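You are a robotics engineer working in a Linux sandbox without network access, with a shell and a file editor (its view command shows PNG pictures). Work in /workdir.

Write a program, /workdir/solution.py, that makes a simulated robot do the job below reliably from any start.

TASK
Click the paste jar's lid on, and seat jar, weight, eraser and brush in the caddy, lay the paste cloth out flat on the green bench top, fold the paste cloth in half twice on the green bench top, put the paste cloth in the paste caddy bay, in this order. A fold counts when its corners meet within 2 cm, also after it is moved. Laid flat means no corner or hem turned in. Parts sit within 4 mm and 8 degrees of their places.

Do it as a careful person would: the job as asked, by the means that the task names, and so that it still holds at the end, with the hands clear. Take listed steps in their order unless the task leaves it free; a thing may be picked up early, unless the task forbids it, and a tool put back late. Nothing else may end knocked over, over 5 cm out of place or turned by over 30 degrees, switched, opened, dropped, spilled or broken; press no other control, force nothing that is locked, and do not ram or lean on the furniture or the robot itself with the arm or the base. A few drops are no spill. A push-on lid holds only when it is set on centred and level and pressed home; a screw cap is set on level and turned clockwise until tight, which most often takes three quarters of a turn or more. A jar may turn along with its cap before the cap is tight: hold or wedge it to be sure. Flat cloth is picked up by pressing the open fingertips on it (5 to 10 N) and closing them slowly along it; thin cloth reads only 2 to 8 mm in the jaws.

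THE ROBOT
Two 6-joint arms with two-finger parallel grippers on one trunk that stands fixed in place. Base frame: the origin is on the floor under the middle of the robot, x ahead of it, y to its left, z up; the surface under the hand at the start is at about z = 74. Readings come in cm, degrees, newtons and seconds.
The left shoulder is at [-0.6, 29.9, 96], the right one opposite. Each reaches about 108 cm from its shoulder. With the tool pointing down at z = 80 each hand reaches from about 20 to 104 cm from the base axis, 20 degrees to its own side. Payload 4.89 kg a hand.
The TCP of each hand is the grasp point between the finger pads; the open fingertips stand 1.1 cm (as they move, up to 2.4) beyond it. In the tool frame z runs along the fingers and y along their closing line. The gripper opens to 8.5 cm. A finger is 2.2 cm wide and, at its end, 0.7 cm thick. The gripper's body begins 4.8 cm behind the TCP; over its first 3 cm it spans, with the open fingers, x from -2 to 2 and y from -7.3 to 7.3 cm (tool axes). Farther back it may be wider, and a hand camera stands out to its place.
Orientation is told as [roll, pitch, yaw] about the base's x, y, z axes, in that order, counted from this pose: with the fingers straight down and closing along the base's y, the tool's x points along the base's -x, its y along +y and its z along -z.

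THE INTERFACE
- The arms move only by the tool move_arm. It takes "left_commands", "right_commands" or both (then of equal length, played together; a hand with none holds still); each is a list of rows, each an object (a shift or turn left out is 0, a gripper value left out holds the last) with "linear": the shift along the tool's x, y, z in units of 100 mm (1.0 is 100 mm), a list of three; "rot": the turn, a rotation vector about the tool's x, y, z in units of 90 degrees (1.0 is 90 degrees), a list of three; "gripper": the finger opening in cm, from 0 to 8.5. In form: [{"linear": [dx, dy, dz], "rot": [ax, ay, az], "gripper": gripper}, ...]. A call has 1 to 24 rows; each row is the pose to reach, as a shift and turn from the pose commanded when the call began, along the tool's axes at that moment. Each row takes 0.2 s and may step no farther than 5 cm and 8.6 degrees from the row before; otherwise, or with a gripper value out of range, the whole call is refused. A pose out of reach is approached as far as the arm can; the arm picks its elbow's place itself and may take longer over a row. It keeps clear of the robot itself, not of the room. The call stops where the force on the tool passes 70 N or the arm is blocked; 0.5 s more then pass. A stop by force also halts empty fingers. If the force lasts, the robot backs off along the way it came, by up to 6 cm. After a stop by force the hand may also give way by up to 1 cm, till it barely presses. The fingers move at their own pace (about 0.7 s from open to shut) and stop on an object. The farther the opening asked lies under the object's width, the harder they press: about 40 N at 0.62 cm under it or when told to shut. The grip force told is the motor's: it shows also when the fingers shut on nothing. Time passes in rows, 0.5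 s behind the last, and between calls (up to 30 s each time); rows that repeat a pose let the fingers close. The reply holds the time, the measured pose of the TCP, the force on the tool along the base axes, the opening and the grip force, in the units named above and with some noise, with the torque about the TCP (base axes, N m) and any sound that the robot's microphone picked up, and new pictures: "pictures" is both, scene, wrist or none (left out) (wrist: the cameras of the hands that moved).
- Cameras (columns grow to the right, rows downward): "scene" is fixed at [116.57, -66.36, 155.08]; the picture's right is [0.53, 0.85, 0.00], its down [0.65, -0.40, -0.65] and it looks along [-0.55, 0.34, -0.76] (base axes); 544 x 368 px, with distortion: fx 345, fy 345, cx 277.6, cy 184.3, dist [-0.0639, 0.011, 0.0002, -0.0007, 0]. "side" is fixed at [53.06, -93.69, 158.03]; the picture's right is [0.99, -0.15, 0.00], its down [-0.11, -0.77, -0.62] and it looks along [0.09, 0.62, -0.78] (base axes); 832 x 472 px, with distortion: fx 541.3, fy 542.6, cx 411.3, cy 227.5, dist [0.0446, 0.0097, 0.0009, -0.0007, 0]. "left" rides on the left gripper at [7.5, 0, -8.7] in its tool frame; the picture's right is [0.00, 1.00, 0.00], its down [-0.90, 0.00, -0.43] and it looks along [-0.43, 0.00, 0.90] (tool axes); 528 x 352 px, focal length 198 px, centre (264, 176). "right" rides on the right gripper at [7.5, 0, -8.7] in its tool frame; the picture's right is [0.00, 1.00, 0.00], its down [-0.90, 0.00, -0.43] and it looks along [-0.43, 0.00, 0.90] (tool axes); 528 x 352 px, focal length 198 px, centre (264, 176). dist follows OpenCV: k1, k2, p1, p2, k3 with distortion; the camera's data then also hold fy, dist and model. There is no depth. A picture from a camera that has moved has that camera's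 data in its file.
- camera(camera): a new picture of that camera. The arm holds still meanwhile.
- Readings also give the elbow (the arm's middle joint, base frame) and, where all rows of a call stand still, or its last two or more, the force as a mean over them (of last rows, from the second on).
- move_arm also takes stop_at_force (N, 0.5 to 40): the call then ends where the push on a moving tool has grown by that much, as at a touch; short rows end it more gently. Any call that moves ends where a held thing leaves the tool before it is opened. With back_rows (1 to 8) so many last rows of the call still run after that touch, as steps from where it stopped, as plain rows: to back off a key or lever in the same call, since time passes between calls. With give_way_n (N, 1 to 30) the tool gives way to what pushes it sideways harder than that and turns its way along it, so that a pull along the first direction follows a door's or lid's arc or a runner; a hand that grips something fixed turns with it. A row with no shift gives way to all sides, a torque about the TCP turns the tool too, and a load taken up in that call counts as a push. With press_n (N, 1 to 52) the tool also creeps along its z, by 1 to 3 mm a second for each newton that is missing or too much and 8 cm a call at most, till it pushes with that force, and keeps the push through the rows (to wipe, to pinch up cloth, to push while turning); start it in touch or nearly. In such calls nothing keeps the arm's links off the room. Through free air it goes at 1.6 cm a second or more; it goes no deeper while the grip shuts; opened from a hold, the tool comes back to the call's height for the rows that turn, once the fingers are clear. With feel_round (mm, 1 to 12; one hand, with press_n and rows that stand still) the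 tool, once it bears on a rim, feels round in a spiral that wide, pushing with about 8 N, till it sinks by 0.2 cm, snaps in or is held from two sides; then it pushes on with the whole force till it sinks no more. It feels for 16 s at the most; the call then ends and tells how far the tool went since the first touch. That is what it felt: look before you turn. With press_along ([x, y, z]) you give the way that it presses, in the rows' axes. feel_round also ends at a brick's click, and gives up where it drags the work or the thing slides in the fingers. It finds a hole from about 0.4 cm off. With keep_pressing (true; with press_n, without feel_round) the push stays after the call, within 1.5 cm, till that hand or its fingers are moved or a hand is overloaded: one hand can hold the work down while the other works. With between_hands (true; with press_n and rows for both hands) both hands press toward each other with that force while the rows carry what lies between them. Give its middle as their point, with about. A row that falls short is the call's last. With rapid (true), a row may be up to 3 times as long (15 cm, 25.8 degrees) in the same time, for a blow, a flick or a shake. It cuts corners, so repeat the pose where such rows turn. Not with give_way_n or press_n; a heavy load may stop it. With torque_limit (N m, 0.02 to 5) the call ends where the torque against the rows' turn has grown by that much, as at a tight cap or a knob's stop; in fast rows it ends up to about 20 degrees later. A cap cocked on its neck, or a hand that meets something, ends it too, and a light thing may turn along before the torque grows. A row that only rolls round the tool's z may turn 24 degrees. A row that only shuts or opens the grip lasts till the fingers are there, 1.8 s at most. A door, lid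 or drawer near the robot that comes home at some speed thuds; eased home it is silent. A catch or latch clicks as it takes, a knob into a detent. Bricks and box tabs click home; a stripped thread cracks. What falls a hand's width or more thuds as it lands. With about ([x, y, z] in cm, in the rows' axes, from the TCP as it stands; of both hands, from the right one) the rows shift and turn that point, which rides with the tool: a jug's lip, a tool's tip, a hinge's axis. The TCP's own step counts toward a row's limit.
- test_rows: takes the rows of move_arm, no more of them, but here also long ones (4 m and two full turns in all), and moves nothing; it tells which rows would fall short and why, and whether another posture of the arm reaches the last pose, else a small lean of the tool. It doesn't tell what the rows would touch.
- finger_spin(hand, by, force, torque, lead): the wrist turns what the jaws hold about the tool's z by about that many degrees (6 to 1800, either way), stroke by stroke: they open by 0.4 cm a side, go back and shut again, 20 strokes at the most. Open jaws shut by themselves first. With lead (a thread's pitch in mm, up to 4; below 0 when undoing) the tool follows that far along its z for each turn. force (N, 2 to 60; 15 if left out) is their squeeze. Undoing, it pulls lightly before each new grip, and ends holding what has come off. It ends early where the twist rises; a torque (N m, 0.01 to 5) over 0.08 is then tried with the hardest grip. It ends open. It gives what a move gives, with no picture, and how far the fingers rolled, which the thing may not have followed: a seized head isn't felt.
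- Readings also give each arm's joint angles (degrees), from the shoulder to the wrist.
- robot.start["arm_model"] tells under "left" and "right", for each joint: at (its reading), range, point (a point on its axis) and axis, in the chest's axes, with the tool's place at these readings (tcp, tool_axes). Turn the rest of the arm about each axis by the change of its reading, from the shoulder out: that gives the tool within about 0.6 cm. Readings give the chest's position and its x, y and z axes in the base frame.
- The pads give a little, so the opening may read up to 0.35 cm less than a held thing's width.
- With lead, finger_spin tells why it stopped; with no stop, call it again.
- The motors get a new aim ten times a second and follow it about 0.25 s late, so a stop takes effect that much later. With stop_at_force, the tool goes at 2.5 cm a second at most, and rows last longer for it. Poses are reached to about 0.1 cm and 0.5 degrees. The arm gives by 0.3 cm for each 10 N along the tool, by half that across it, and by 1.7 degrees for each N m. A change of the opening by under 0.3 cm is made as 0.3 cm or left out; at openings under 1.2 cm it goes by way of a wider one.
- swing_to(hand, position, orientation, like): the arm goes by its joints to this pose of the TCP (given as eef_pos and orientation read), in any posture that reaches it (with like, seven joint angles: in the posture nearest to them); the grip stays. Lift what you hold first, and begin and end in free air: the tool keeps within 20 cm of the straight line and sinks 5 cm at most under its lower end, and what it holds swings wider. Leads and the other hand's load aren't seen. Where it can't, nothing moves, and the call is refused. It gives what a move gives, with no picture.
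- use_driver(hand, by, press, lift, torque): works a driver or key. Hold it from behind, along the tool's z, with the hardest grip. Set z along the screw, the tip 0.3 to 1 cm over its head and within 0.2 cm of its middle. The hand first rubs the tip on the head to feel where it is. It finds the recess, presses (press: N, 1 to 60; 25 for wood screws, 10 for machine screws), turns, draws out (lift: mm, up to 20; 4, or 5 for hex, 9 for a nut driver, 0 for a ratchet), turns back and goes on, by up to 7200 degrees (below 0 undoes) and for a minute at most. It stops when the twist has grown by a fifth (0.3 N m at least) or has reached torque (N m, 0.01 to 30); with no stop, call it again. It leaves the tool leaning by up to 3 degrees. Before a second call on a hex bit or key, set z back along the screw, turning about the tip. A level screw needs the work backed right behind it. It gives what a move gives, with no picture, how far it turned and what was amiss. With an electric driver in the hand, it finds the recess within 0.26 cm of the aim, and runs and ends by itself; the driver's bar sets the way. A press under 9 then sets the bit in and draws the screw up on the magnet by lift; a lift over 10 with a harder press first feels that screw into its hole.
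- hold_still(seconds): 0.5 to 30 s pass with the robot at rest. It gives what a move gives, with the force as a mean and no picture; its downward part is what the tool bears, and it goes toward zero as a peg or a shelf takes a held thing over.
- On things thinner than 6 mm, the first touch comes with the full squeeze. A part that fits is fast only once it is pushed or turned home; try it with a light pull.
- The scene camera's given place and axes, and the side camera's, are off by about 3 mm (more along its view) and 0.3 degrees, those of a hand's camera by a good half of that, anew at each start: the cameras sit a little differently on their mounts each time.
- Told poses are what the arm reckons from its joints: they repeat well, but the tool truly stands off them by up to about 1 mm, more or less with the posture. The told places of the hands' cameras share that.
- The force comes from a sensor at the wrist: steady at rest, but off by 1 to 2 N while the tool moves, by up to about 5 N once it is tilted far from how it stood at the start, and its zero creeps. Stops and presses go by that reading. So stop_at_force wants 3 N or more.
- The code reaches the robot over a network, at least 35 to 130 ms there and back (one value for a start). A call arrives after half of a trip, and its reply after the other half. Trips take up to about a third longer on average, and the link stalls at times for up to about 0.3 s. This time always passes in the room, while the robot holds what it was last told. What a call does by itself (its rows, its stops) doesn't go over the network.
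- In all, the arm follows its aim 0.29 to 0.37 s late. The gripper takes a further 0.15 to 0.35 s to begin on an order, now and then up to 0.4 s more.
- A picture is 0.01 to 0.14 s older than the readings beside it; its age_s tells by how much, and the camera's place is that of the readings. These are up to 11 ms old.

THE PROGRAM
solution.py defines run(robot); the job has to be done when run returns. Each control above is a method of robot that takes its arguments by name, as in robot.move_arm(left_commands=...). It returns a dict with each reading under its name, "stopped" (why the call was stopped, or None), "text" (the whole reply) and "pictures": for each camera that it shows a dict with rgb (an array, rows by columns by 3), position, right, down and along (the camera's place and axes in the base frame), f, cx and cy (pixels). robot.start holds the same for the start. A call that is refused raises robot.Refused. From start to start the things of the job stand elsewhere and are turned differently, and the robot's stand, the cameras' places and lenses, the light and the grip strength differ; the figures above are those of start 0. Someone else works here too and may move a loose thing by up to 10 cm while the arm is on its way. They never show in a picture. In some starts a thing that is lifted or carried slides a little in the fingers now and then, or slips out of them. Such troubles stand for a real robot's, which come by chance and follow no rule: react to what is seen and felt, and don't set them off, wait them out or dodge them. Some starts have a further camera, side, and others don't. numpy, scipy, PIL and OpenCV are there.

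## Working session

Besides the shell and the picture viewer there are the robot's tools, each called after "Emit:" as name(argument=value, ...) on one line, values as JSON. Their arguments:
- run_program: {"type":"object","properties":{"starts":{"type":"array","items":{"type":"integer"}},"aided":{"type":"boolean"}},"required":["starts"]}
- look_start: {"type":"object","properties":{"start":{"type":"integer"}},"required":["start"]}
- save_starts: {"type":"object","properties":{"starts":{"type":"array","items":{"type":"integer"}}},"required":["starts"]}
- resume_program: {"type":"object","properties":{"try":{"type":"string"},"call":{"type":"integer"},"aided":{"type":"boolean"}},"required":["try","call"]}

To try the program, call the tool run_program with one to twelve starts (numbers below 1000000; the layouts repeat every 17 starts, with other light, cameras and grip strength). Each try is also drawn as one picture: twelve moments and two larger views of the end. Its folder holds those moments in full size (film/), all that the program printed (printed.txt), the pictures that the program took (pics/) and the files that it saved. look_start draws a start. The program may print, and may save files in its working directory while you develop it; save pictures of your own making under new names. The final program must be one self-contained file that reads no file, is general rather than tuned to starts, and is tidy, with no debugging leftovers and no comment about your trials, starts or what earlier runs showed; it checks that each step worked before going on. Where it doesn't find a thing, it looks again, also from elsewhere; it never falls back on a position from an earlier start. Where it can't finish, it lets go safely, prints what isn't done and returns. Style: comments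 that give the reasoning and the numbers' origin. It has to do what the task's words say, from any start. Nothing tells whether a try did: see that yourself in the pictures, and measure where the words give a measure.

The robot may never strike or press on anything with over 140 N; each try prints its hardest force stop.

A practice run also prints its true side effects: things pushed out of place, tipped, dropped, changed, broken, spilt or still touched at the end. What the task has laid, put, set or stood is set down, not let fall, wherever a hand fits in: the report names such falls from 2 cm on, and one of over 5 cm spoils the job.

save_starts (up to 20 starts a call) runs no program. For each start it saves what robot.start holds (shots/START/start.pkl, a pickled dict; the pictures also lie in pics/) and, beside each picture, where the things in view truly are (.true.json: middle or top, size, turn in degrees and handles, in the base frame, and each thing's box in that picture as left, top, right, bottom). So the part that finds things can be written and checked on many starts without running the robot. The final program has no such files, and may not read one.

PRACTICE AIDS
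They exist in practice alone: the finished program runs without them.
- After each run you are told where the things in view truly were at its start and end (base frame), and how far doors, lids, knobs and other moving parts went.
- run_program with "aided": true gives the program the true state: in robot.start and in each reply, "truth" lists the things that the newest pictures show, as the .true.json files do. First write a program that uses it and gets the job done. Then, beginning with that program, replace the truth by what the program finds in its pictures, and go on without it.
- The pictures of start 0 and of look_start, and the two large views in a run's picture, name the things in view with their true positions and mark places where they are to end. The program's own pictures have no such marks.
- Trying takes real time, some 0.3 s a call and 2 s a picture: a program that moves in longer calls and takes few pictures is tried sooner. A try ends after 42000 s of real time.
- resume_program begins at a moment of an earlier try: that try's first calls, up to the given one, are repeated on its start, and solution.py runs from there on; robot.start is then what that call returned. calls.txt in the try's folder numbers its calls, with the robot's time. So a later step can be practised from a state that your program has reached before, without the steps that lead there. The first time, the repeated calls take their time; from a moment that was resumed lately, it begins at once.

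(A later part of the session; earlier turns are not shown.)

```bash
cd /workdir; sed -n 1,290p dev/src/e_cloth.py
```

```text
# ---------------------------------------------------------------- the cloth

SIDE = 25.0         # the cloth's edge, measured
OVERHANG = 1.8      # enough for the pads; from about 2.2 cm on a hem droops
INSET = 2.0         # from the bench's edge to a hem that is to lie well on the top
MARGIN = 1.5        # from a corner to the middle of the 2.2 cm wide finger
SLANT = 60          # of the fingers from the vertical, so that one of them gets under a hem
TUG = 0.55          # how far the lower finger takes a hem along as it is drawn out
ROLLS = {"right": 90, "left": -90}      # these put each hand's camera on its outer side


def straight_side(outline, outward, within=30, rounded=0.7):
    """The ends, anticlockwise, of the longest straight side that faces about this bearing. Its
    corners may be rounded off by so much."""
    def rim(facing, depth=0.7):
        out = outline @ unit(facing)
        return outline[out > out.max() - depth]

    facing = max(np.arange(outward - within, outward + within + 0.1), key=lambda a: len(rim(a)) - np.std(rim(a) @ unit(a)))
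    out, along = turned(rim(facing), -facing).T
    ends = np.percentile(rim(facing, rounded) @ unit(facing + 90), [0, 100])
    return turned(np.stack([np.polyval(np.polyfit(along, out, 1), ends), ends], -1), facing)


def length(side):
    return norm(side[1] - side[0])


def centre_of(outline):
    moments = cv2.moments(np.float32(outline))
    return np.array([moments["m10"], moments["m01"]]) / moments["m00"]


def best_side(outline):
    """The side to hang a cloth from: a long one, as it is likely to be a hem, but none longer than
    a hem can be. A quarter turn to bring it to the front counts as much as 3 cm less length."""
    def merit(side):
        turn = wrap(bearing(side[1] - side[0]) + 90)
        return min(length(side), SIDE - 1) - abs(turn) / 30 - 15 * (length(side) > SIDE + 1.5)

    return max((straight_side(outline, facing, 22) for facing in range(0, 360, 45)), key=merit)


def lacking(outline):
    """How far the outline stays, at the worst, inside the flat cloth's square that fits it best."""
    points = np.float32(outline)
    centre, _, angle = cv2.minAreaRect(points)
    corners = [centre + turned([SIDE / 2, SIDE / 2], angle + a) for a in range(0, 360, 90)]
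    rim = [a + s * (b - a) for a, b in zip(corners, np.roll(corners, 1, 0)) for s in np.arange(0, 1, 0.1)]
    return -min(cv2.pointPolygonTest(points, tuple(p), True) for p in rim)


def extent(outline):
    """The shorter and the longer side of the smallest oblong around an outline."""
    return np.sort(cv2.minAreaRect(np.float32(outline))[1])


def slanted(tip, aim, roll, slant=SLANT):
    """The pose with shut fingertips at tip, pointing along the bearing aim. At a roll of 90 or
    -90 the jaws close in an upright plane."""
    axes = tool(aim + roll, slant * unit(aim))
    return tip - tip_length(0) * axes[:, 2], axes


def at_edge(y, aim):
    """Where the fingertips go to take an overhang at y: the pads' nearer corner just short of
    the bench, their middle at the cloth's height."""
    return at([-1.1 * abs(unit(aim)[1]), y + unit(aim)[1]], BENCH + 0.3)


class ClothWork:
    """Flattening, folding and stowing. A hem is slid out over the bench's front edge and taken
    with one finger under it and one on top: unlike a pinch, that leaves no ridge and keeps the
    layers as they lie."""

    def __init__(self, rig, hand, caddy):
        self.rig, self.caddy = rig, caddy
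        self.hand = hand                # for all that needs only one
        self.y = caddy[1] - 20.7 - 2 - SIDE / 2     # the work's middle: the spread cloth clears the caddy by 2 cm
        self.tray = self.tray_home = None
        self.place = np.array([caddy[0], self.y])   # where the cloth is expected
        self.aims, self.tips = {}, {}   # of the hands that hold a hem, as they took it
        self.widest = self.idle = 0     # the share of the cloth that came open, and the tries since

    # -- seeing

    def outline(self, around, distance=36, height=0.2, boxed=False):
        """The cloth's outline, from a picture taken over it and mapped at the height of its rim.
        It is sought along the bench if it isn't where it is expected."""
        self.rig.park(OTHER[self.hand])
        for place in np.array([around, (14, -35), (32, -35), (14, -65), (14, -5), (32, -5)], float):
            for _ in range(3):
                shot = self.rig.look(self.hand, at(place, BENCH), distance, tool(0))
                plan = Plan(shot, (max(-6, place[0] - 24), place[1] - 30), place + [20, 30], BENCH + height)
                mask = cloth_mask(plan, boxed)
                if mask.sum() < 50 * plan.scale ** 2:
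                    break
                outline = plan.outline(mask)
                middle = (outline.min(0) + outline.max(0)) / 2
                if norm(middle - place) < 6:
                    return outline
                place = middle.clip((5, -80), (45, 5))
        raise Trouble("the cloth was not found")

    def lower_corner(self, hand):
        """The corner of the lying half as seen past the fingers that hold the other half, and
        whether it is clear of their slanting outline in the picture. Blur takes 0.15 cm off it."""
        outward = np.array([-1, 1 if hand == "left" else -1])
        expected = np.array([4.5, self.y + outward[1] * SIDE / 2])
        shot = self.rig.picture(hand)
        plan = Plan(shot, expected - [6, 7], expected + [8, 7], BENCH + 0.2)
        mask = cloth_mask(plan)
        if not mask.any():
            return expected * np.nan, False
        outline = plan.outline(mask)
        corner = outline[np.argmax(outline @ outward)] + 0.15 * outward
        column, row = project(shot, at(corner, BENCH + 0.2))
        return corner, row < 186 + 0.62 * abs(column - shot["cx"])

    # -- the tray

    def shift_tray(self, to_x, cloth):
        """Takes the tray by its front wall, as far from the cloth as can be, and slides it."""
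        rig, hand = self.rig, self.hand
        spots = [self.tray[:2] + turned([-9.85, y], self.tray[3]) for y in (7.5, 0, -7.5)]
        spot = max(spots, key=lambda spot: min(5, -cv2.pointPolygonTest(np.float32(cloth), tuple(spot), True)))
        shift = np.array([to_x - self.tray[0], 0, 0])
        ahead = np.maximum(shift, 0)    # the lean has to do for the far end of the way
        point, axes = rig.level_jaws(hand, at(spot, BENCH + 2.6) + ahead, rig.facing(hand, spot, self.tray[3] + 90), 2.5)
        rig.travel(hand, point - ahead, axes, 84, grip=2.5)
        rig.shift(hand, [0, 0, -1.7], step=1, stop_at_force=6)
        rig.grip(hand, 0)
        rig.st(hand,'tray')  #D
        if 0.1 < rig.width(hand) < 0.8:
            rig.shift(hand, shift, step=2)
        rig.grip(hand, 2.5)
        rig.rise(hand, 7)

    def measure_tray(self, near):
        for distance, yaw in ((36, 0), (30, 40), (30, -40)):
            shot = self.rig.look(self.hand, at(near, BENCH), distance, tool(yaw))
            pose, share = fit(shot, TRAY, np.array([*near[:2], BENCH, 0]), 8, 12, rows=1000)
            self.rig.err('tray',pose,share)  #D
            if share > 0.35:
                self.tray = pose
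                return
        raise Trouble("the tray was not found")

    def move_tray(self, to_x, cloth):
        for _ in range(4):
            if abs(self.tray[0] - to_x) < 1:
                return
            self.shift_tray(to_x, cloth)
            self.measure_tray([(self.tray[0] + to_x) / 2, self.tray[1]])
        raise Trouble("the tray does not move")

    def make_room(self):
        """The spread cloth needs 28.5 cm from the edge, so the tray is pushed back for the while."""
        self.rig.tag='tray'  #D
        cloth = self.outline(self.place, 36, 0.6, boxed=True)
        self.measure_tray(self.place if self.tray is None else self.tray)
        if self.tray_home is None:
            self.tray_home = self.tray
        self.move_tray(39.7, cloth)
        self.place = self.tray[:2]

    def return_tray(self):
        if self.tray_home is not None:
            self.rig.park(OTHER[self.hand])
            self.measure_tray(self.tray)
            self.move_tray(self.tray_home[0], self.caddy[None, :2])

    # -- opening the heap

    def pinches(self, outline):
        """Places and closing lines for a pinch, the best first: 4 cm in from what looks like a
        corner, else in the heap's middle. The jaws must not come down on or astride a wall."""
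        walls = np.concatenate([placed(TRAY, self.tray), placed(BAY_WALL, self.caddy)])[:, :2]
        corners = sorted(corners_of(outline), key=lambda corner: corner[0] + 0.02 * corner[1][0])
        options = [(point + 4 * unit(diagonal - 18), diagonal - 18) for _, point, diagonal in corners]
        options += [(centre_of(outline), line_of) for line_of in (90, 45, 0)]
        return [(place, line_of) for place, line_of in options if place[0] > 3 and self.pincher(place, line_of) and
                (np.abs(turned(walls - place, -line_of)) - [3.3, 1.2]).max(1).min() > 0]

    def pincher(self, place, line_of):
        """The hand, yaw and pose that suit a pinch best, if any can also do the drag after it."""
        rig, options = self.rig, []
        for hand in OTHER:
            for yaw in (line_of + 90, line_of - 90):
                pose = rig.level_jaws(hand, at(place, BENCH + 3), yaw, 5)
                hung = rig.reaching(hand, at([-7, self.y], 112), yaw - line_of - 40)
                rolls = abs(rig.roll(hand, *pose)), abs(rig.roll(hand, *hung))
                lean = norm(yaw_and_lean(pose[1])[1])
                if max(rolls) < 168 and rig.stretch(hand, *pose) < rig.SPAN:
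                    options.append((lean + 0.03 * sum(rolls), (hand, yaw, pose)))
        return min(options, key=lambda option: option[0], default=(0, None))[1]

    def pinch(self, hand, pose):
        """Presses the tips, 5 cm apart, on the cloth and shuts them. Tells whether they hold."""
        rig = self.rig
        rig.park(OTHER[hand])
        rig.travel(hand, *pose, 85, grip=5)
        rig.shift(hand, [0, 0, -3.5], step=1, stop_at_force=4)
        rig.press(hand, 8, 2, grip=0)
        rig.rise(hand, 3)
        rig.st(hand,'pinch')  #D
        if rig.width(hand) < 0.1:
            rig.grip(hand, 5)
            return False
        return True

    def drag(self, outline, choice):
        """Hangs the cloth from a corner, out beyond the edge, and draws it up over the edge, which
        combs it open. It hangs 40 degrees askew so that one hem after the other is drawn straight."""
        rig, pinches = self.rig, self.pinches(outline)
        if not pinches:
            raise Trouble("there is no place to pinch the cloth")
        place, line_of = pinches[choice % len(pinches)]
        hand, yaw, pose = self.pincher(place, line_of)
        if not self.pinch(hand, pose):
            return False
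        askew, y = yaw - line_of - 40, self.y - 1
        rig.go(hand, rig.reaching(hand, at(place, 95), yaw), rig.reaching(hand, at(place - [6, 0], 112), yaw),
               rig.reaching(hand, at([-7, y], 112), askew))
        rig.go(hand, *[rig.reaching(hand, at([x, y], BENCH + up), askew) for x, up in ((-7, 5), (2, 4), (24, 3.8))], step=3)
        rig.grip(hand, 3)
        rig.rise(hand, 5)
        return True

    # -- sliding

    def slide(self, place, line_of, to, turn=0):
        """Presses the open fingertips on the cloth, along a line through place, and leads it. The
        wrist gives way at first, so that both tips bear though the cloth is thicker under one. It
        follows their turn by 95 percent. In a wide turn it swings out over the edge, to keep its
        far corners off what stands behind."""
        rig, hand, turn = self.rig, self.hand, turn / 0.95
        via = (place + to) / 2
        via[0] -= np.clip(via[0] - 5.5, 0, 7 * unit(turn)[1] ** 4)
        yaw = rig.facing(hand, place, line_of + 90 + turn / 2) - turn / 2
        rig.travel(hand, at(place, BENCH + 4), tool(yaw), BENCH + 9, grip=8.5)
        rig.shift(hand, [0, 0, -3.8], step=1, stop_at_force=3.5)
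        rig.press(hand, 14, 8, give_way_n=1)
        point, axes = rig.pose(hand)
        log('  level',(point-at(place,BENCH)).round(2),yaw_and_lean(axes)[1].round(1),'turn',round(turn))  #D
        rig.go(hand, (point + at(via - place, 0), spin(turn / 2) @ axes), (point + at(to - place, 0), spin(turn) @ axes),
               step=1.2, turn=4, press_n=6)
        rig.rise(hand, 6)

    def bring_out(self, outline, side, y, askew=0, rough=False):
        """Slides a side out over the edge, and returns the outline and the side as they then lie.
        Turned askew, only one end stands out. A drooping hem looks shorter from above than it is,
        so the last slide always starts from on the bench, where the hem can be measured. A rough
        side may never lie true; in the end it will do if enough of it overhangs."""
        whole = length(side)
        for slides in range(7):
            middle, along = side.mean(0), bearing(side[1] - side[0])
            turn = wrap(askew - 90 - along)
            ready = side[:, 0].min() > 0.2 and abs(turn) < 20
            # The fingers press a little this side of the centre: cloth buckles where it is pushed.
            lever = np.maximum(0.8 * turned(centre_of(outline) - middle, -along), [-99, 4])
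            target = [(-OVERHANG if ready else 1.5) + length(side) / 2 * abs(unit(askew)[1]), y]
            to, part = target + turned(lever, along + turn), np.clip(turn, -100, 100)
            self.slide(middle + turned(lever, along), along, to, part)
            self.rig.tag='out'  #D
            outline = self.outline(to, 36 if lever[1] > 7 else 28)
            side = straight_side(outline, along - 90 + part, 20, 2)
            self.rig.cl('out %s %s'%(ready,side.round(1).tolist()))  #D
            if length(side) < 0.7 * whole:
                break
            ends = side[:, 0] if askew == 0 else side[:, 0].min()
            out = outline[outline[:, 0] < -1, 1]
            if ready and (np.abs(ends + OVERHANG).max() < 0.7 or rough and slides > 2 and out.size and np.ptp(out) > 16):
                return outline, side
        raise Trouble("the cloth does not slide as it should")

    # -- holding a hem

    def bite(self, ys, rolls):
        """Shuts each hand on the overhang at its y. Thin cloth reads 0.15 cm, empty jaws 0."""
        rig, poses = self.rig, {}
        self.tips = {hand: at_edge(y, self.aims[hand]) for hand, y in ys.items()}
        for hand, tip in self.tips.items():
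            point, axes = poses[hand] = slanted(tip, self.aims[hand], rolls[hand])
            rig.travel(hand, point - at(4 * unit(self.aims[hand]), 0), axes, BENCH + 12, grip=6)
        rig.move({hand: [pose] for hand, pose in poses.items()}, step=2)
        rig.grip(ys, 0)
        log('bite',[(h[0],self.aims[h],rig.load(h)[0].round().tolist(),rig.width(h)) for h in ys])  #D
        if min(rig.width(hand) for hand in ys) < 0.1:
            self.let_go()
```

```bash
cd /workdir; sed -n 290,520p dev/src/e_cloth.py; cat dev/src/f_run.py dev/src/x_dev.py
```

```text
            self.let_go()
            raise Trouble("the hem was missed")

    def let_go(self):
        """Opens a little, and draws the lower finger out from under the cloth."""
        rig = self.rig
        rig.grip(self.aims, 1.6)
        rig.move({hand: [(rig.pose(hand)[0] + at(-back * unit(aim), up), None) for back, up in ((3.5, 0.3), (4, 6))]
                  for hand, aim in self.aims.items()}, step=1.5)

    def held_at(self, x, height, y=None, turn=0):
        """The poses that bring the middle between the two hands' fingertips to x, y and height."""
        middle = np.mean(list(self.tips.values()), 0)[:2]
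        to = np.array([x, middle[1] if y is None else y])
        return {hand: slanted(at(to + turned(tip[:2] - middle, turn), BENCH + height), self.aims[hand], ROLLS[hand])
                for hand, tip in self.tips.items()}

    def paths(self, profile, **place):
        return {hand: [self.held_at(x, height, **place)[hand] for x, height in profile] for hand in OTHER}

    def take_hem(self, outline, side, rough=False):
        """Takes a side by both ends. Where the right shoulder stands close, the hands point askew
        to keep the wrists off the robot and off each other: the least aims that do are used."""
        rig = self.rig
        outline, side = self.bring_out(outline, side, self.y, rough=rough)
        out = outline[outline[:, 0] < -0.7, 1]
        ys = {"right": out.min() + MARGIN, "left": out.max() - MARGIN}
        for margin, right in itertools.product((1.5, 0), range(0, -60, -5)):
            for left in (0.5 * right, right, right - 10):
                self.aims = {"right": right, "left": left}
                self.tips = {hand: at_edge(y, self.aims[hand]) for hand, y in ys.items()}
                way = [(-6, 12), (-8, 3), (-3.5, -margin), (0, -margin), (10, 10), (-5, 26), (-5, 15)]
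                if rig.gap(self.held_at(0, 0)) > 12.5 and rig.stretch("right", *self.held_at(-5, 10)["right"]) > 15:
                    if all(rig.can(self.paths(way, y=side[:, 1].mean() + aside)) for aside in (0, margin)):
                        self.bite(ys, ROLLS)
                        return side
                    log('  aims',margin,self.aims,rig.why[:160])  #D
        raise Trouble("the two hands cannot get at the hem")

    # -- the steps

    def farthest(self, height):
        """How far in the two hands can take the hem at this height, up to 25 cm."""
        return next(x for x in np.arange(25, -5, -0.5)
                    if all(self.rig.stretch(hand, *pose) < self.rig.SPAN for hand, pose in self.held_at(x, height).items()))

    def relay(self, outline, side, mostly_open):
        """Hangs the cloth from one side and lays it anew. If a single layer is held, it is trailed
        down a shallow ramp toward the robot, so that the lower hem grazes the bench instead of
        rolling under; the ramp starts just over the hanging length of 23.2 cm. A cloth that hangs
        shorter would end on the floor that way, and is combed up over the edge instead."""
        rig = self.rig
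        self.take_hem(outline, side, rough=True)
        if mostly_open and max(rig.width(hand) for hand in OTHER) < 0.25:
            far = self.farthest(25)
            log('far',far)  #D
            rig.move(self.paths([(1, 4), (9, 16), (far, 26)]), step=4)
            rig.move(self.paths([(far, 23.7), (far - 6, 21), (far - 10, 18.3), (far - 17, 11), (min(1, far - 22), 4), (-4, 1)]), step=1.7)
        else:
            far = min(24, self.farthest(3.5))
            log('comb',far)  #D
            rig.move(self.paths([(2, 8), (-2, 18), (-4.5, 27), (-4.5, 14), (3, 7), (far, 3.5)]), step=3)
        self.let_go()

    def pull_in(self, outline):
        """Draws a cloth that hangs over the edge onto the bench, as far as the room allows. It is
        led by its far part, as it buckles where it is pushed."""
        far = outline[:, 0].max()
        band = outline[np.abs(outline[:, 0] - far + 4.5) < 1, 1]
        place = np.array([max(far - 4.5, 2), (band.min() + band.max()) / 2])
        self.slide(place, 90, place + [28.3 - far, self.y - centre_of(outline)[1]])

    def flatten(self):
        """Opens the cloth until its outline is the full square, well inside the bench top, and
        returns that outline. It is hung from its best side and laid anew as long as that opens it
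        further. A heap, or a cloth that stays doubled, is pinched up and combed over the edge."""
        misses = pulls = 0
        for _ in range(40):
            self.rig.tag='laid'  #D
            boxed = self.place[0] > 24
            outline = self.outline(self.place, 36, 0.6 if boxed else 0.2, boxed)
            self.place, side = centre_of(outline), best_side(outline)
            area, inside = cv2.contourArea(np.float32(outline)) / SIDE ** 2, outline[:, 0].min() > 1.1
            self.rig.cl('LAID area %.2f lack %.1f side %.1f idle %d'%(area,lacking(outline),length(side),self.idle))  #D
            if area > self.widest + 0.04:
                self.widest, self.idle = area, 0
            if inside and lacking(outline) < 1:
                self.widest = self.idle = 0
                return outline
            if pulls and not inside and outline[:, 0].max() < 27:
                pulls -= 1
                self.pull_in(outline)
            elif self.place[0] > 24 or length(side) < 17 or self.idle >= (2 if area < 0.65 else 4):
                self.widest = self.idle = pulls = 0
                if not self.drag(outline, misses // 2):
                    misses, self.idle, self.widest = misses + 1, 4, 1
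                    continue
            else:
                self.idle, pulls = self.idle + 1, 3
                self.relay(outline, side, area > 0.6)
            self.place, misses = np.array([13, self.y]), 0
        raise Trouble("the cloth does not come flat")

    def lay_half(self):
        """Lifts the held cloth clear, lets it hang before the edge and draws half of it up onto
        the bench. Returns the middle and the turn of the hem that then lies there."""
        rig, stops = self.rig, ((10, 5.3), (7.5, 4.2), (5.5, 3.4))
        for _ in range(3):
            rig.move(self.paths([(2, 8), (-2, 17), (-4.5, 26), (-4.5, 19)]), step=3.5)
            rig.move(self.paths([(7, 18), (16, 14), (17.5, 10.5), (13, 7)]), step=1.7)
            for stop in stops:
                rig.move(self.paths([stop]), step=1.7)
                rig.tag='half'  #D
                (left, left_clear), (right, right_clear) = self.lower_corner("left"), self.lower_corner("right")
                rig.cl('half %s %s %s %s'%(left.round(1),left_clear,right.round(1),right_clear))  #D
                if abs(norm(left - right) - SIDE - 0.4) < 1 and (left_clear and right_clear or stop == stops[-1]):
                    return (left + right) / 2, bearing(left - right) - 90
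        raise Trouble("the lower half does not lie straight")

    def fold_under(self, outline):
        """The first fold: the held hem comes back over the lower one, so that the cloth needn't
        turn over in the fingers."""
        rig = self.rig
        hem = self.take_hem(outline, best_side(outline))
        in_hand = np.mean(list(self.tips.values()), 0)[:2] - hem.mean(0)
        slope = wrap(bearing(hem[0] - hem[1]) - 90)
        middle, turn = self.lay_half()
        x, y = middle + in_hand + TUG * unit(np.mean(list(self.aims.values())))
        rig.move(self.paths([(x + 1.5, 2.6), (x, 1.7)], y=y, turn=turn - slope), step=1)
        rig.note('down')  #D
        self.let_go()
        rig.tag='fold1'  #D
        outline = self.outline([10, self.y], 30, 0.8)
        rig.cl('FOLD1 %s'%extent(outline).round(1))  #D
        if np.any(np.abs(extent(outline) - [SIDE / 2 + 0.6, SIDE + 1]) > [1, 1.3]):
            raise Trouble("the first fold is out of true")
        return outline

    def rolling(self, left, right):
        """A hand's way from the strip's right end over to its left. It rolls by half a turn, ahead
        of the cloth, and bows 1.2 cm inward: so the lower layer is not dragged along. The bend
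        takes up 0.9 cm, so the hand goes that much farther."""
        along = (left - right) / norm(left - right)
        aim = bearing(along) - 90
        start = at_edge(right[1] + MARGIN, aim)[:2]
        end = start + (2 * ((left + right) / 2 - start) @ along + 0.9) * along + 0.2 * unit(aim)
        return aim, [slanted(at(start + share * (end - start) + inward * unit(aim), BENCH + height), aim, roll)
                     for share, height, inward, roll in ((0, 0.3, 0, -90), (0.03, 3, 0, -80), (0.25, 7.5, 0.8, -20), (0.5, 9.5, 1.2, 50),
                                                         (0.7, 7.5, 0.9, 90), (0.87, 4.3, 0, 100), (1, 2.1, 0, 90))]

    def roller(self, askew):
        """The hand that can do the second fold, and the y at which it can."""
        for y in np.arange(self.y, -5, 4):
            right = np.array([-OVERHANG, y - SIDE / 2])
            aim, way = self.rolling(right + SIDE * unit(90 + askew), right)
            back = way[0][0] - at(6 * unit(aim), 0) - [0, 3, 0]
            for hand in sorted(OTHER, key=lambda hand: abs(self.rig.heading(hand, *way[3]))):
                self.rig.park(OTHER[hand])
                if self.rig.can({hand: [(back + [0, 0, 10], way[0][1]), (back, way[0][1]), *way]}):
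                    return hand, y
                log('  strip',hand,y,self.rig.why[:200])  #D
        raise Trouble("neither hand can do the second fold")

    def fold_over(self, outline):
        """The second fold: the two right corners are taken and rolled over onto the left ones.
        The strip lies 15 degrees askew, so that only they overhang."""
        rig, askew = self.rig, -15
        hand, y = self.roller(askew)
        left, right = self.bring_out(outline, straight_side(outline, 180, rounded=2), y, askew)[1]
        aim, way = self.rolling(left, right)
        self.aims = {hand: aim}
        rig.park(OTHER[hand])
        self.bite({hand: right[1] + MARGIN}, {hand: -90})
        rig.go(hand, *way[1:], step=1.4)
        rig.cam(hand,'arcend'); rig.cl('arcend')  #D
        self.let_go()
        rig.tag='fold2'  #D
        outline = self.outline([9, y + 6], 26, 0.8)
        rig.report('FOLD2 %s'%extent(outline).round(1))  #D
        if extent(outline)[1] > SIDE / 2 + 2.3:
            raise Trouble("the second fold is out of true")
        return outline

    def stow(self, outline):
        """The packet is taken where its four corners lie, so that they cannot part, and trailed
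        into the bay from its far side, 0.8 cm over the bench."""
        rig, bay, askew = self.rig, self.caddy[:2], 15
        side = straight_side(outline, 170, 35, 2)
        stack = self.bring_out(outline, side, side[:, 1].mean(), askew)[1][0]
        rig.report('OVER %s'%stack.round(1))  #D
        hand = rig.nearer(bay)
        rig.park(OTHER[hand])
        self.aims = {hand: askew}
        self.bite({hand: stack[1] - MARGIN}, ROLLS)

        def way(origin, aim, steps):
            return [slanted(at(origin + x * unit(aim), BENCH + height), aim, ROLLS[hand], slant) for x, height, slant in steps]

        over_bay = bay + [-0.7, 3.8]
        rig.go(hand, *way(self.tips[hand][:2], askew, [(1, 4, 55), (5, 12, 45), (10, 20, 40)]), step=2)
        rig.go(hand, rig.within_reach(hand, *way(over_bay, 0, [(6, 20, 40)])[0]), step=3.5)
        rig.go(hand, *way(over_bay, 0, [(6, 13.8, 40), (3, 10.8, 40), (-2, 5.8, 40), (-3.5, 3, 40)]), step=1.5)
        rig.grip(hand, 2.2)
        point = rig.pose(hand)[0]
        rig.go(hand, (point + [-2.5, 0, 1], None), (point + [-3, 0, 7], None), step=1.5)
        self.place = bay
        rig.tag='bay'  #D
        plan = Plan(rig.look(hand, at(bay, BENCH), 30), bay - [24, 14], bay + 14, BENCH + 1.8)
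        mask = cloth_mask(plan, boxed=True)
        rig.report('BAY %s'%([extent(plan.outline(mask)).round(1),(plan.outline(mask).mean(0)-bay).round(1)] if mask.any() else None))  #D
        if not mask.any() or np.abs(plan.outline(mask).mean(0) - bay).max() > 4 or extent(plan.outline(mask))[1] > SIDE / 2 + 4:
            raise Trouble("the cloth does not lie folded in the bay")

    def put_down(self):
        """Lays whatever is still held on the bench, and takes both hands away."""
        rig = self.rig
        holding = {hand: rig.pose(hand) for hand in OTHER if 0.1 < rig.width(hand) < 1.3}
        if holding:
            middle = np.mean([point for point, _ in holding.values()], 0)
            stops = [at(middle, max(middle[2], 90)), at([15, self.y], max(middle[2], 90)), at([8, self.y], BENCH + 7)]
            rig.move({hand: [rig.within_reach(hand, point + stop - middle, axes) for stop in stops]
                      for hand, (point, axes) in holding.items()}, step=3)
        rig.grip(OTHER, 3)
        rig.rise([hand for hand in OTHER if rig.pose(hand)[0][2] < 88] or self.hand, 8)
        rig.park(OTHER[self.hand])

    def fold_and_stow(self):
        self.stow(self.fold_over(self.fold_under(self.flatten())))


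# ---------------------------------------------------------------- the job

def first_views(rig):
    """Every camera as it stands, then the hands' cameras as the wrists turn on the spot."""
    yield from (camera for camera in ("scene", "side", "left", "right") if camera in rig.robot.start["pictures"])
    for roll, hand in itertools.product((-45, 45, -90, 90), OTHER):
        point = rig.pose(hand)[0]
        rig.go(hand, (point, tool(rig.heading(hand, point) + roll)))
        yield hand


def survey(rig):
    """Finds the caddy and sets the working frame: x runs inward from the bench's front edge, y
    to the left from the bay's middle. Returns the caddy's pose in it. A wrong fit finds a third
    of the edges at the most."""
    for camera in first_views(rig):
        caddy, share = find_caddy(rig.picture(camera))
        if share > 0.5:
            rig.reframe(caddy, caddy[3])
            x, turn = front_edge([rig.picture("scene")], (-45, -60), (-15, 10))
            rig.reframe([x, 0], turn)
            return np.array([-x, 0, BENCH, -turn])
    raise Trouble("the caddy was not found")


def calibrate_hand(rig, parts):
    """A hand's camera sits up to 3 mm off, more than the pockets allow. The caddy's known shape
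    shows its error; the edge is then measured again from close by."""
    rig.tag='cal'  #D
    hand, target = parts.hand, parts.seat_of(ERASER)[:3] + [0, 0, 1]
    rig.park(OTHER[hand])
    shots = [rig.look(hand, target, 21, tool(rig.outward(hand, target) + roll)) for roll in (-70, 0, 70)]
    caddy, share, error = calibrate(shots, CADDY, parts.caddy)
    rig.err('caddy',caddy,share); log('cam',hand,error.round(2))  #D
    if share > 0.65:
        parts.caddy, rig.camera_errors[hand] = caddy, error
    rig.tag='edge'  #D
    shots = [rig.look(parts.hand, at([6, y], BENCH), 30, tool(0)) for y in (-15, -50)]
    x, turn = front_edge(shots, (-3, -75), (3, 10), FINGER_ROW)
    rig.reframe([x, 0], turn)
    parts.caddy = np.array([*turned(parts.caddy[:2] - [x, 0], -turn), BENCH, parts.caddy[3] - turn])
    rig.frame_err()  #D


def persist(step, tidy, tries=4):
    """Does a step; when it goes wrong, tidies up and starts it afresh."""
    for left in reversed(range(tries)):
        try:
            return step()
        except Trouble as trouble:
            log('TROUBLE',trouble)  #D
            tidy()
            if not left:
                raise


def work(rig, parts, to_do):
    """The job's steps in their order. Each is struck off the list once it has been checked."""
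    calibrate_hand(rig, parts)
    persist(parts.close_jar, parts.put_back)
    to_do.pop(0)
    for part in SEATED:
        persist(lambda: parts.seat(part), parts.put_back)
        to_do.pop(0)

    cloth = ClothWork(rig, parts.hand, parts.caddy)
    to_do.append("put the tray back")
    try:
        persist(cloth.make_room, cloth.put_down)
        persist(cloth.fold_and_stow, cloth.put_down, 10)
        to_do.pop(0)
    finally:
        persist(cloth.return_tray, cloth.put_down)
        to_do.pop()

    for part in parts.displaced():
        to_do.append(f"seat the {part.name} again")
        persist(lambda: parts.seat(part), parts.put_back)
        to_do.pop()


def run(robot):
    rig = Rig(robot)
    rig = Dev(robot)  #D
    to_do = ["click the lid on", *(f"seat the {part.name}" for part in SEATED),
             "lay the cloth out, fold it twice and put it in the bay"]
    try:
        parts = PartsWork(rig, survey(rig))
        try:
            work(rig, parts, to_do)
        finally:
            for hand in OTHER:
                rig.park(hand)
    except Trouble as trouble:
        log('ABORT',trouble)  #D
        print(f"Stopped, as {trouble}. Not done: {'; '.join(to_do) or 'take the hands away'}.")
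    except Exception:  #D
        import traceback; log(traceback.format_exc())  #D
    rig.finish()  #D
import glob,os,re,pickle,json,time
np.set_printoptions(legacy='1.25',suppress=True)
LIMIT=1000
LOG=open('log.txt','w')
def log(*a): print(*a,file=LOG,flush=True)
def startno():
    m=re.search(r'start(\d+)',os.getcwd()); return int(m.group(1)) if m else None
NAMES={'lid':'jar lid','jar':'paste jar','weight':'brass weight','eraser':'eraser','brush':'paste brush','caddy':'paste caddy bay','tray':'drip tray'}
class Dev(Rig):
    """logs only: nothing of the truth reaches the program"""
    def __init__(s,robot):
        super().__init__(robot); s.truth={}; s.n=0; s.tag='v'; s.ncall=0; s.tr(robot.start); s.t0=time.time()
    def tr(s,o):
        for t in o.get('truth') or []: s.truth[t['name']]=t
    def call(s,c,**a):
        if s.last['time']>LIMIT: raise RuntimeError('dev time limit')
        o=super().call(c,**a); s.tr(o); s.ncall+=1
        if o.get('stopped') and 'stop_at_force' not in a: log('  STOP',o['time'],o['stopped'][:100])
        for l in o.get('text','').split('\n'):
            if 'short' in l or 'heard' in l: log('  NOTE',o['time'],l[:170])
        return o
    def where(s,n):
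        t=s.truth.get(NAMES[n])
        return None if t is None else np.array([*s.local(t.get('centre',t.get('top'))),t['yaw']+90-bearing(s.axes[:,0])])
    def err(s,n,pose,q):
        w=s.where(n)
        log('saw',n,'q%.2f'%q,*([] if w is None else [(pose-w)[:2].round(2),round(wrap(pose[3]-w[3],180),1) if n in('caddy','tray','eraser','brush') else '']))
    def offset(s,n):
        w,c=s.where(n),s.where('caddy'); P={'jar':JAR,'weight':WEIGHT,'eraser':ERASER,'brush':BRUSH}.get(n)
        if w is None or c is None: return ''
        if P is None: return (w-s.where('jar'))[:3].round(1)
        return '%s z%s tilt%s'%((turned(w[:2]-c[:2],-c[3])-P.seat[:2]).round(2),s.truth[NAMES[n]]['foot_top_z'][0],s.truth[NAMES[n]]['tilt'])
    def frame_err(s):
        t=s.truth.get('green bench top')
        if t: log('frame',(s.local(t['top'])[:2]-[40,-49.1]).round(2),round(wrap(t['yaw']+90-bearing(s.axes[:,0])),2),s.shoulder('left')[:2].round(),s.shoulder('right')[:2].round())
    def corners(s): return s.local(s.truth['paste cloth']['own_corners'])
    def picture(s,c):
        p=dict(super().picture(c)); s.n+=1; q=dict(p); q['truth']=json.loads(json.dumps(s.truth)); q['frame']=(s.origin,bearing(s.axes[:,0])); q['hand']=(c,s.pose(c),s.width(c)) if c in OTHER else None
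        if 'paste cloth' in s.truth: q['corners']=s.corners(); q['open']=s.truth['paste cloth']['lies_open']
        pickle.dump(q,open('p%03d_%s.pkl'%(s.n,s.tag),'wb')); return p
    def cam(s,c,tag):
        old,s.tag=s.tag,tag; p=s.picture(c); s.tag=old; return p
    def note(s,tag): s.cam('right',tag); s.cl(tag)
    def st(s,h,tag=''):
        l=s.last; p,R=s.pose(h); y,le=yaw_and_lean(R); log(tag,'t',l['time'],h,p.round(1),round(y),le.round(),'F',l[h+'_contact_force'],'w',l[h+'_grip_width'])
    def cl(s,tag=''):
        if 'paste cloth' not in s.truth: return log(tag)
        log(tag,'|',str((s.corners()-[0,0,74]).round(1).tolist()).replace(', ',' '),s.truth['paste cloth']['lies_open'],round(s.truth['paste cloth']['top_z']-74,1))
    def report(s,tag):
        if 'paste cloth' not in s.truth: return log(tag)
        C=s.corners(); c=C[:,:2].mean(0); log(tag,'|',round(max(norm(p-q) for p in C for q in C),1),c.round(1),str((C-at(c,74)).round(1).tolist()).replace(', ',' '),s.truth['paste cloth']['lies_open'])
    def finish(s):
        global LIMIT; LIMIT=1e9; s.cam('scene','end'); log('END',s.last['time'],'calls',s.ncall,'real',round(time.time()-s.t0))
```

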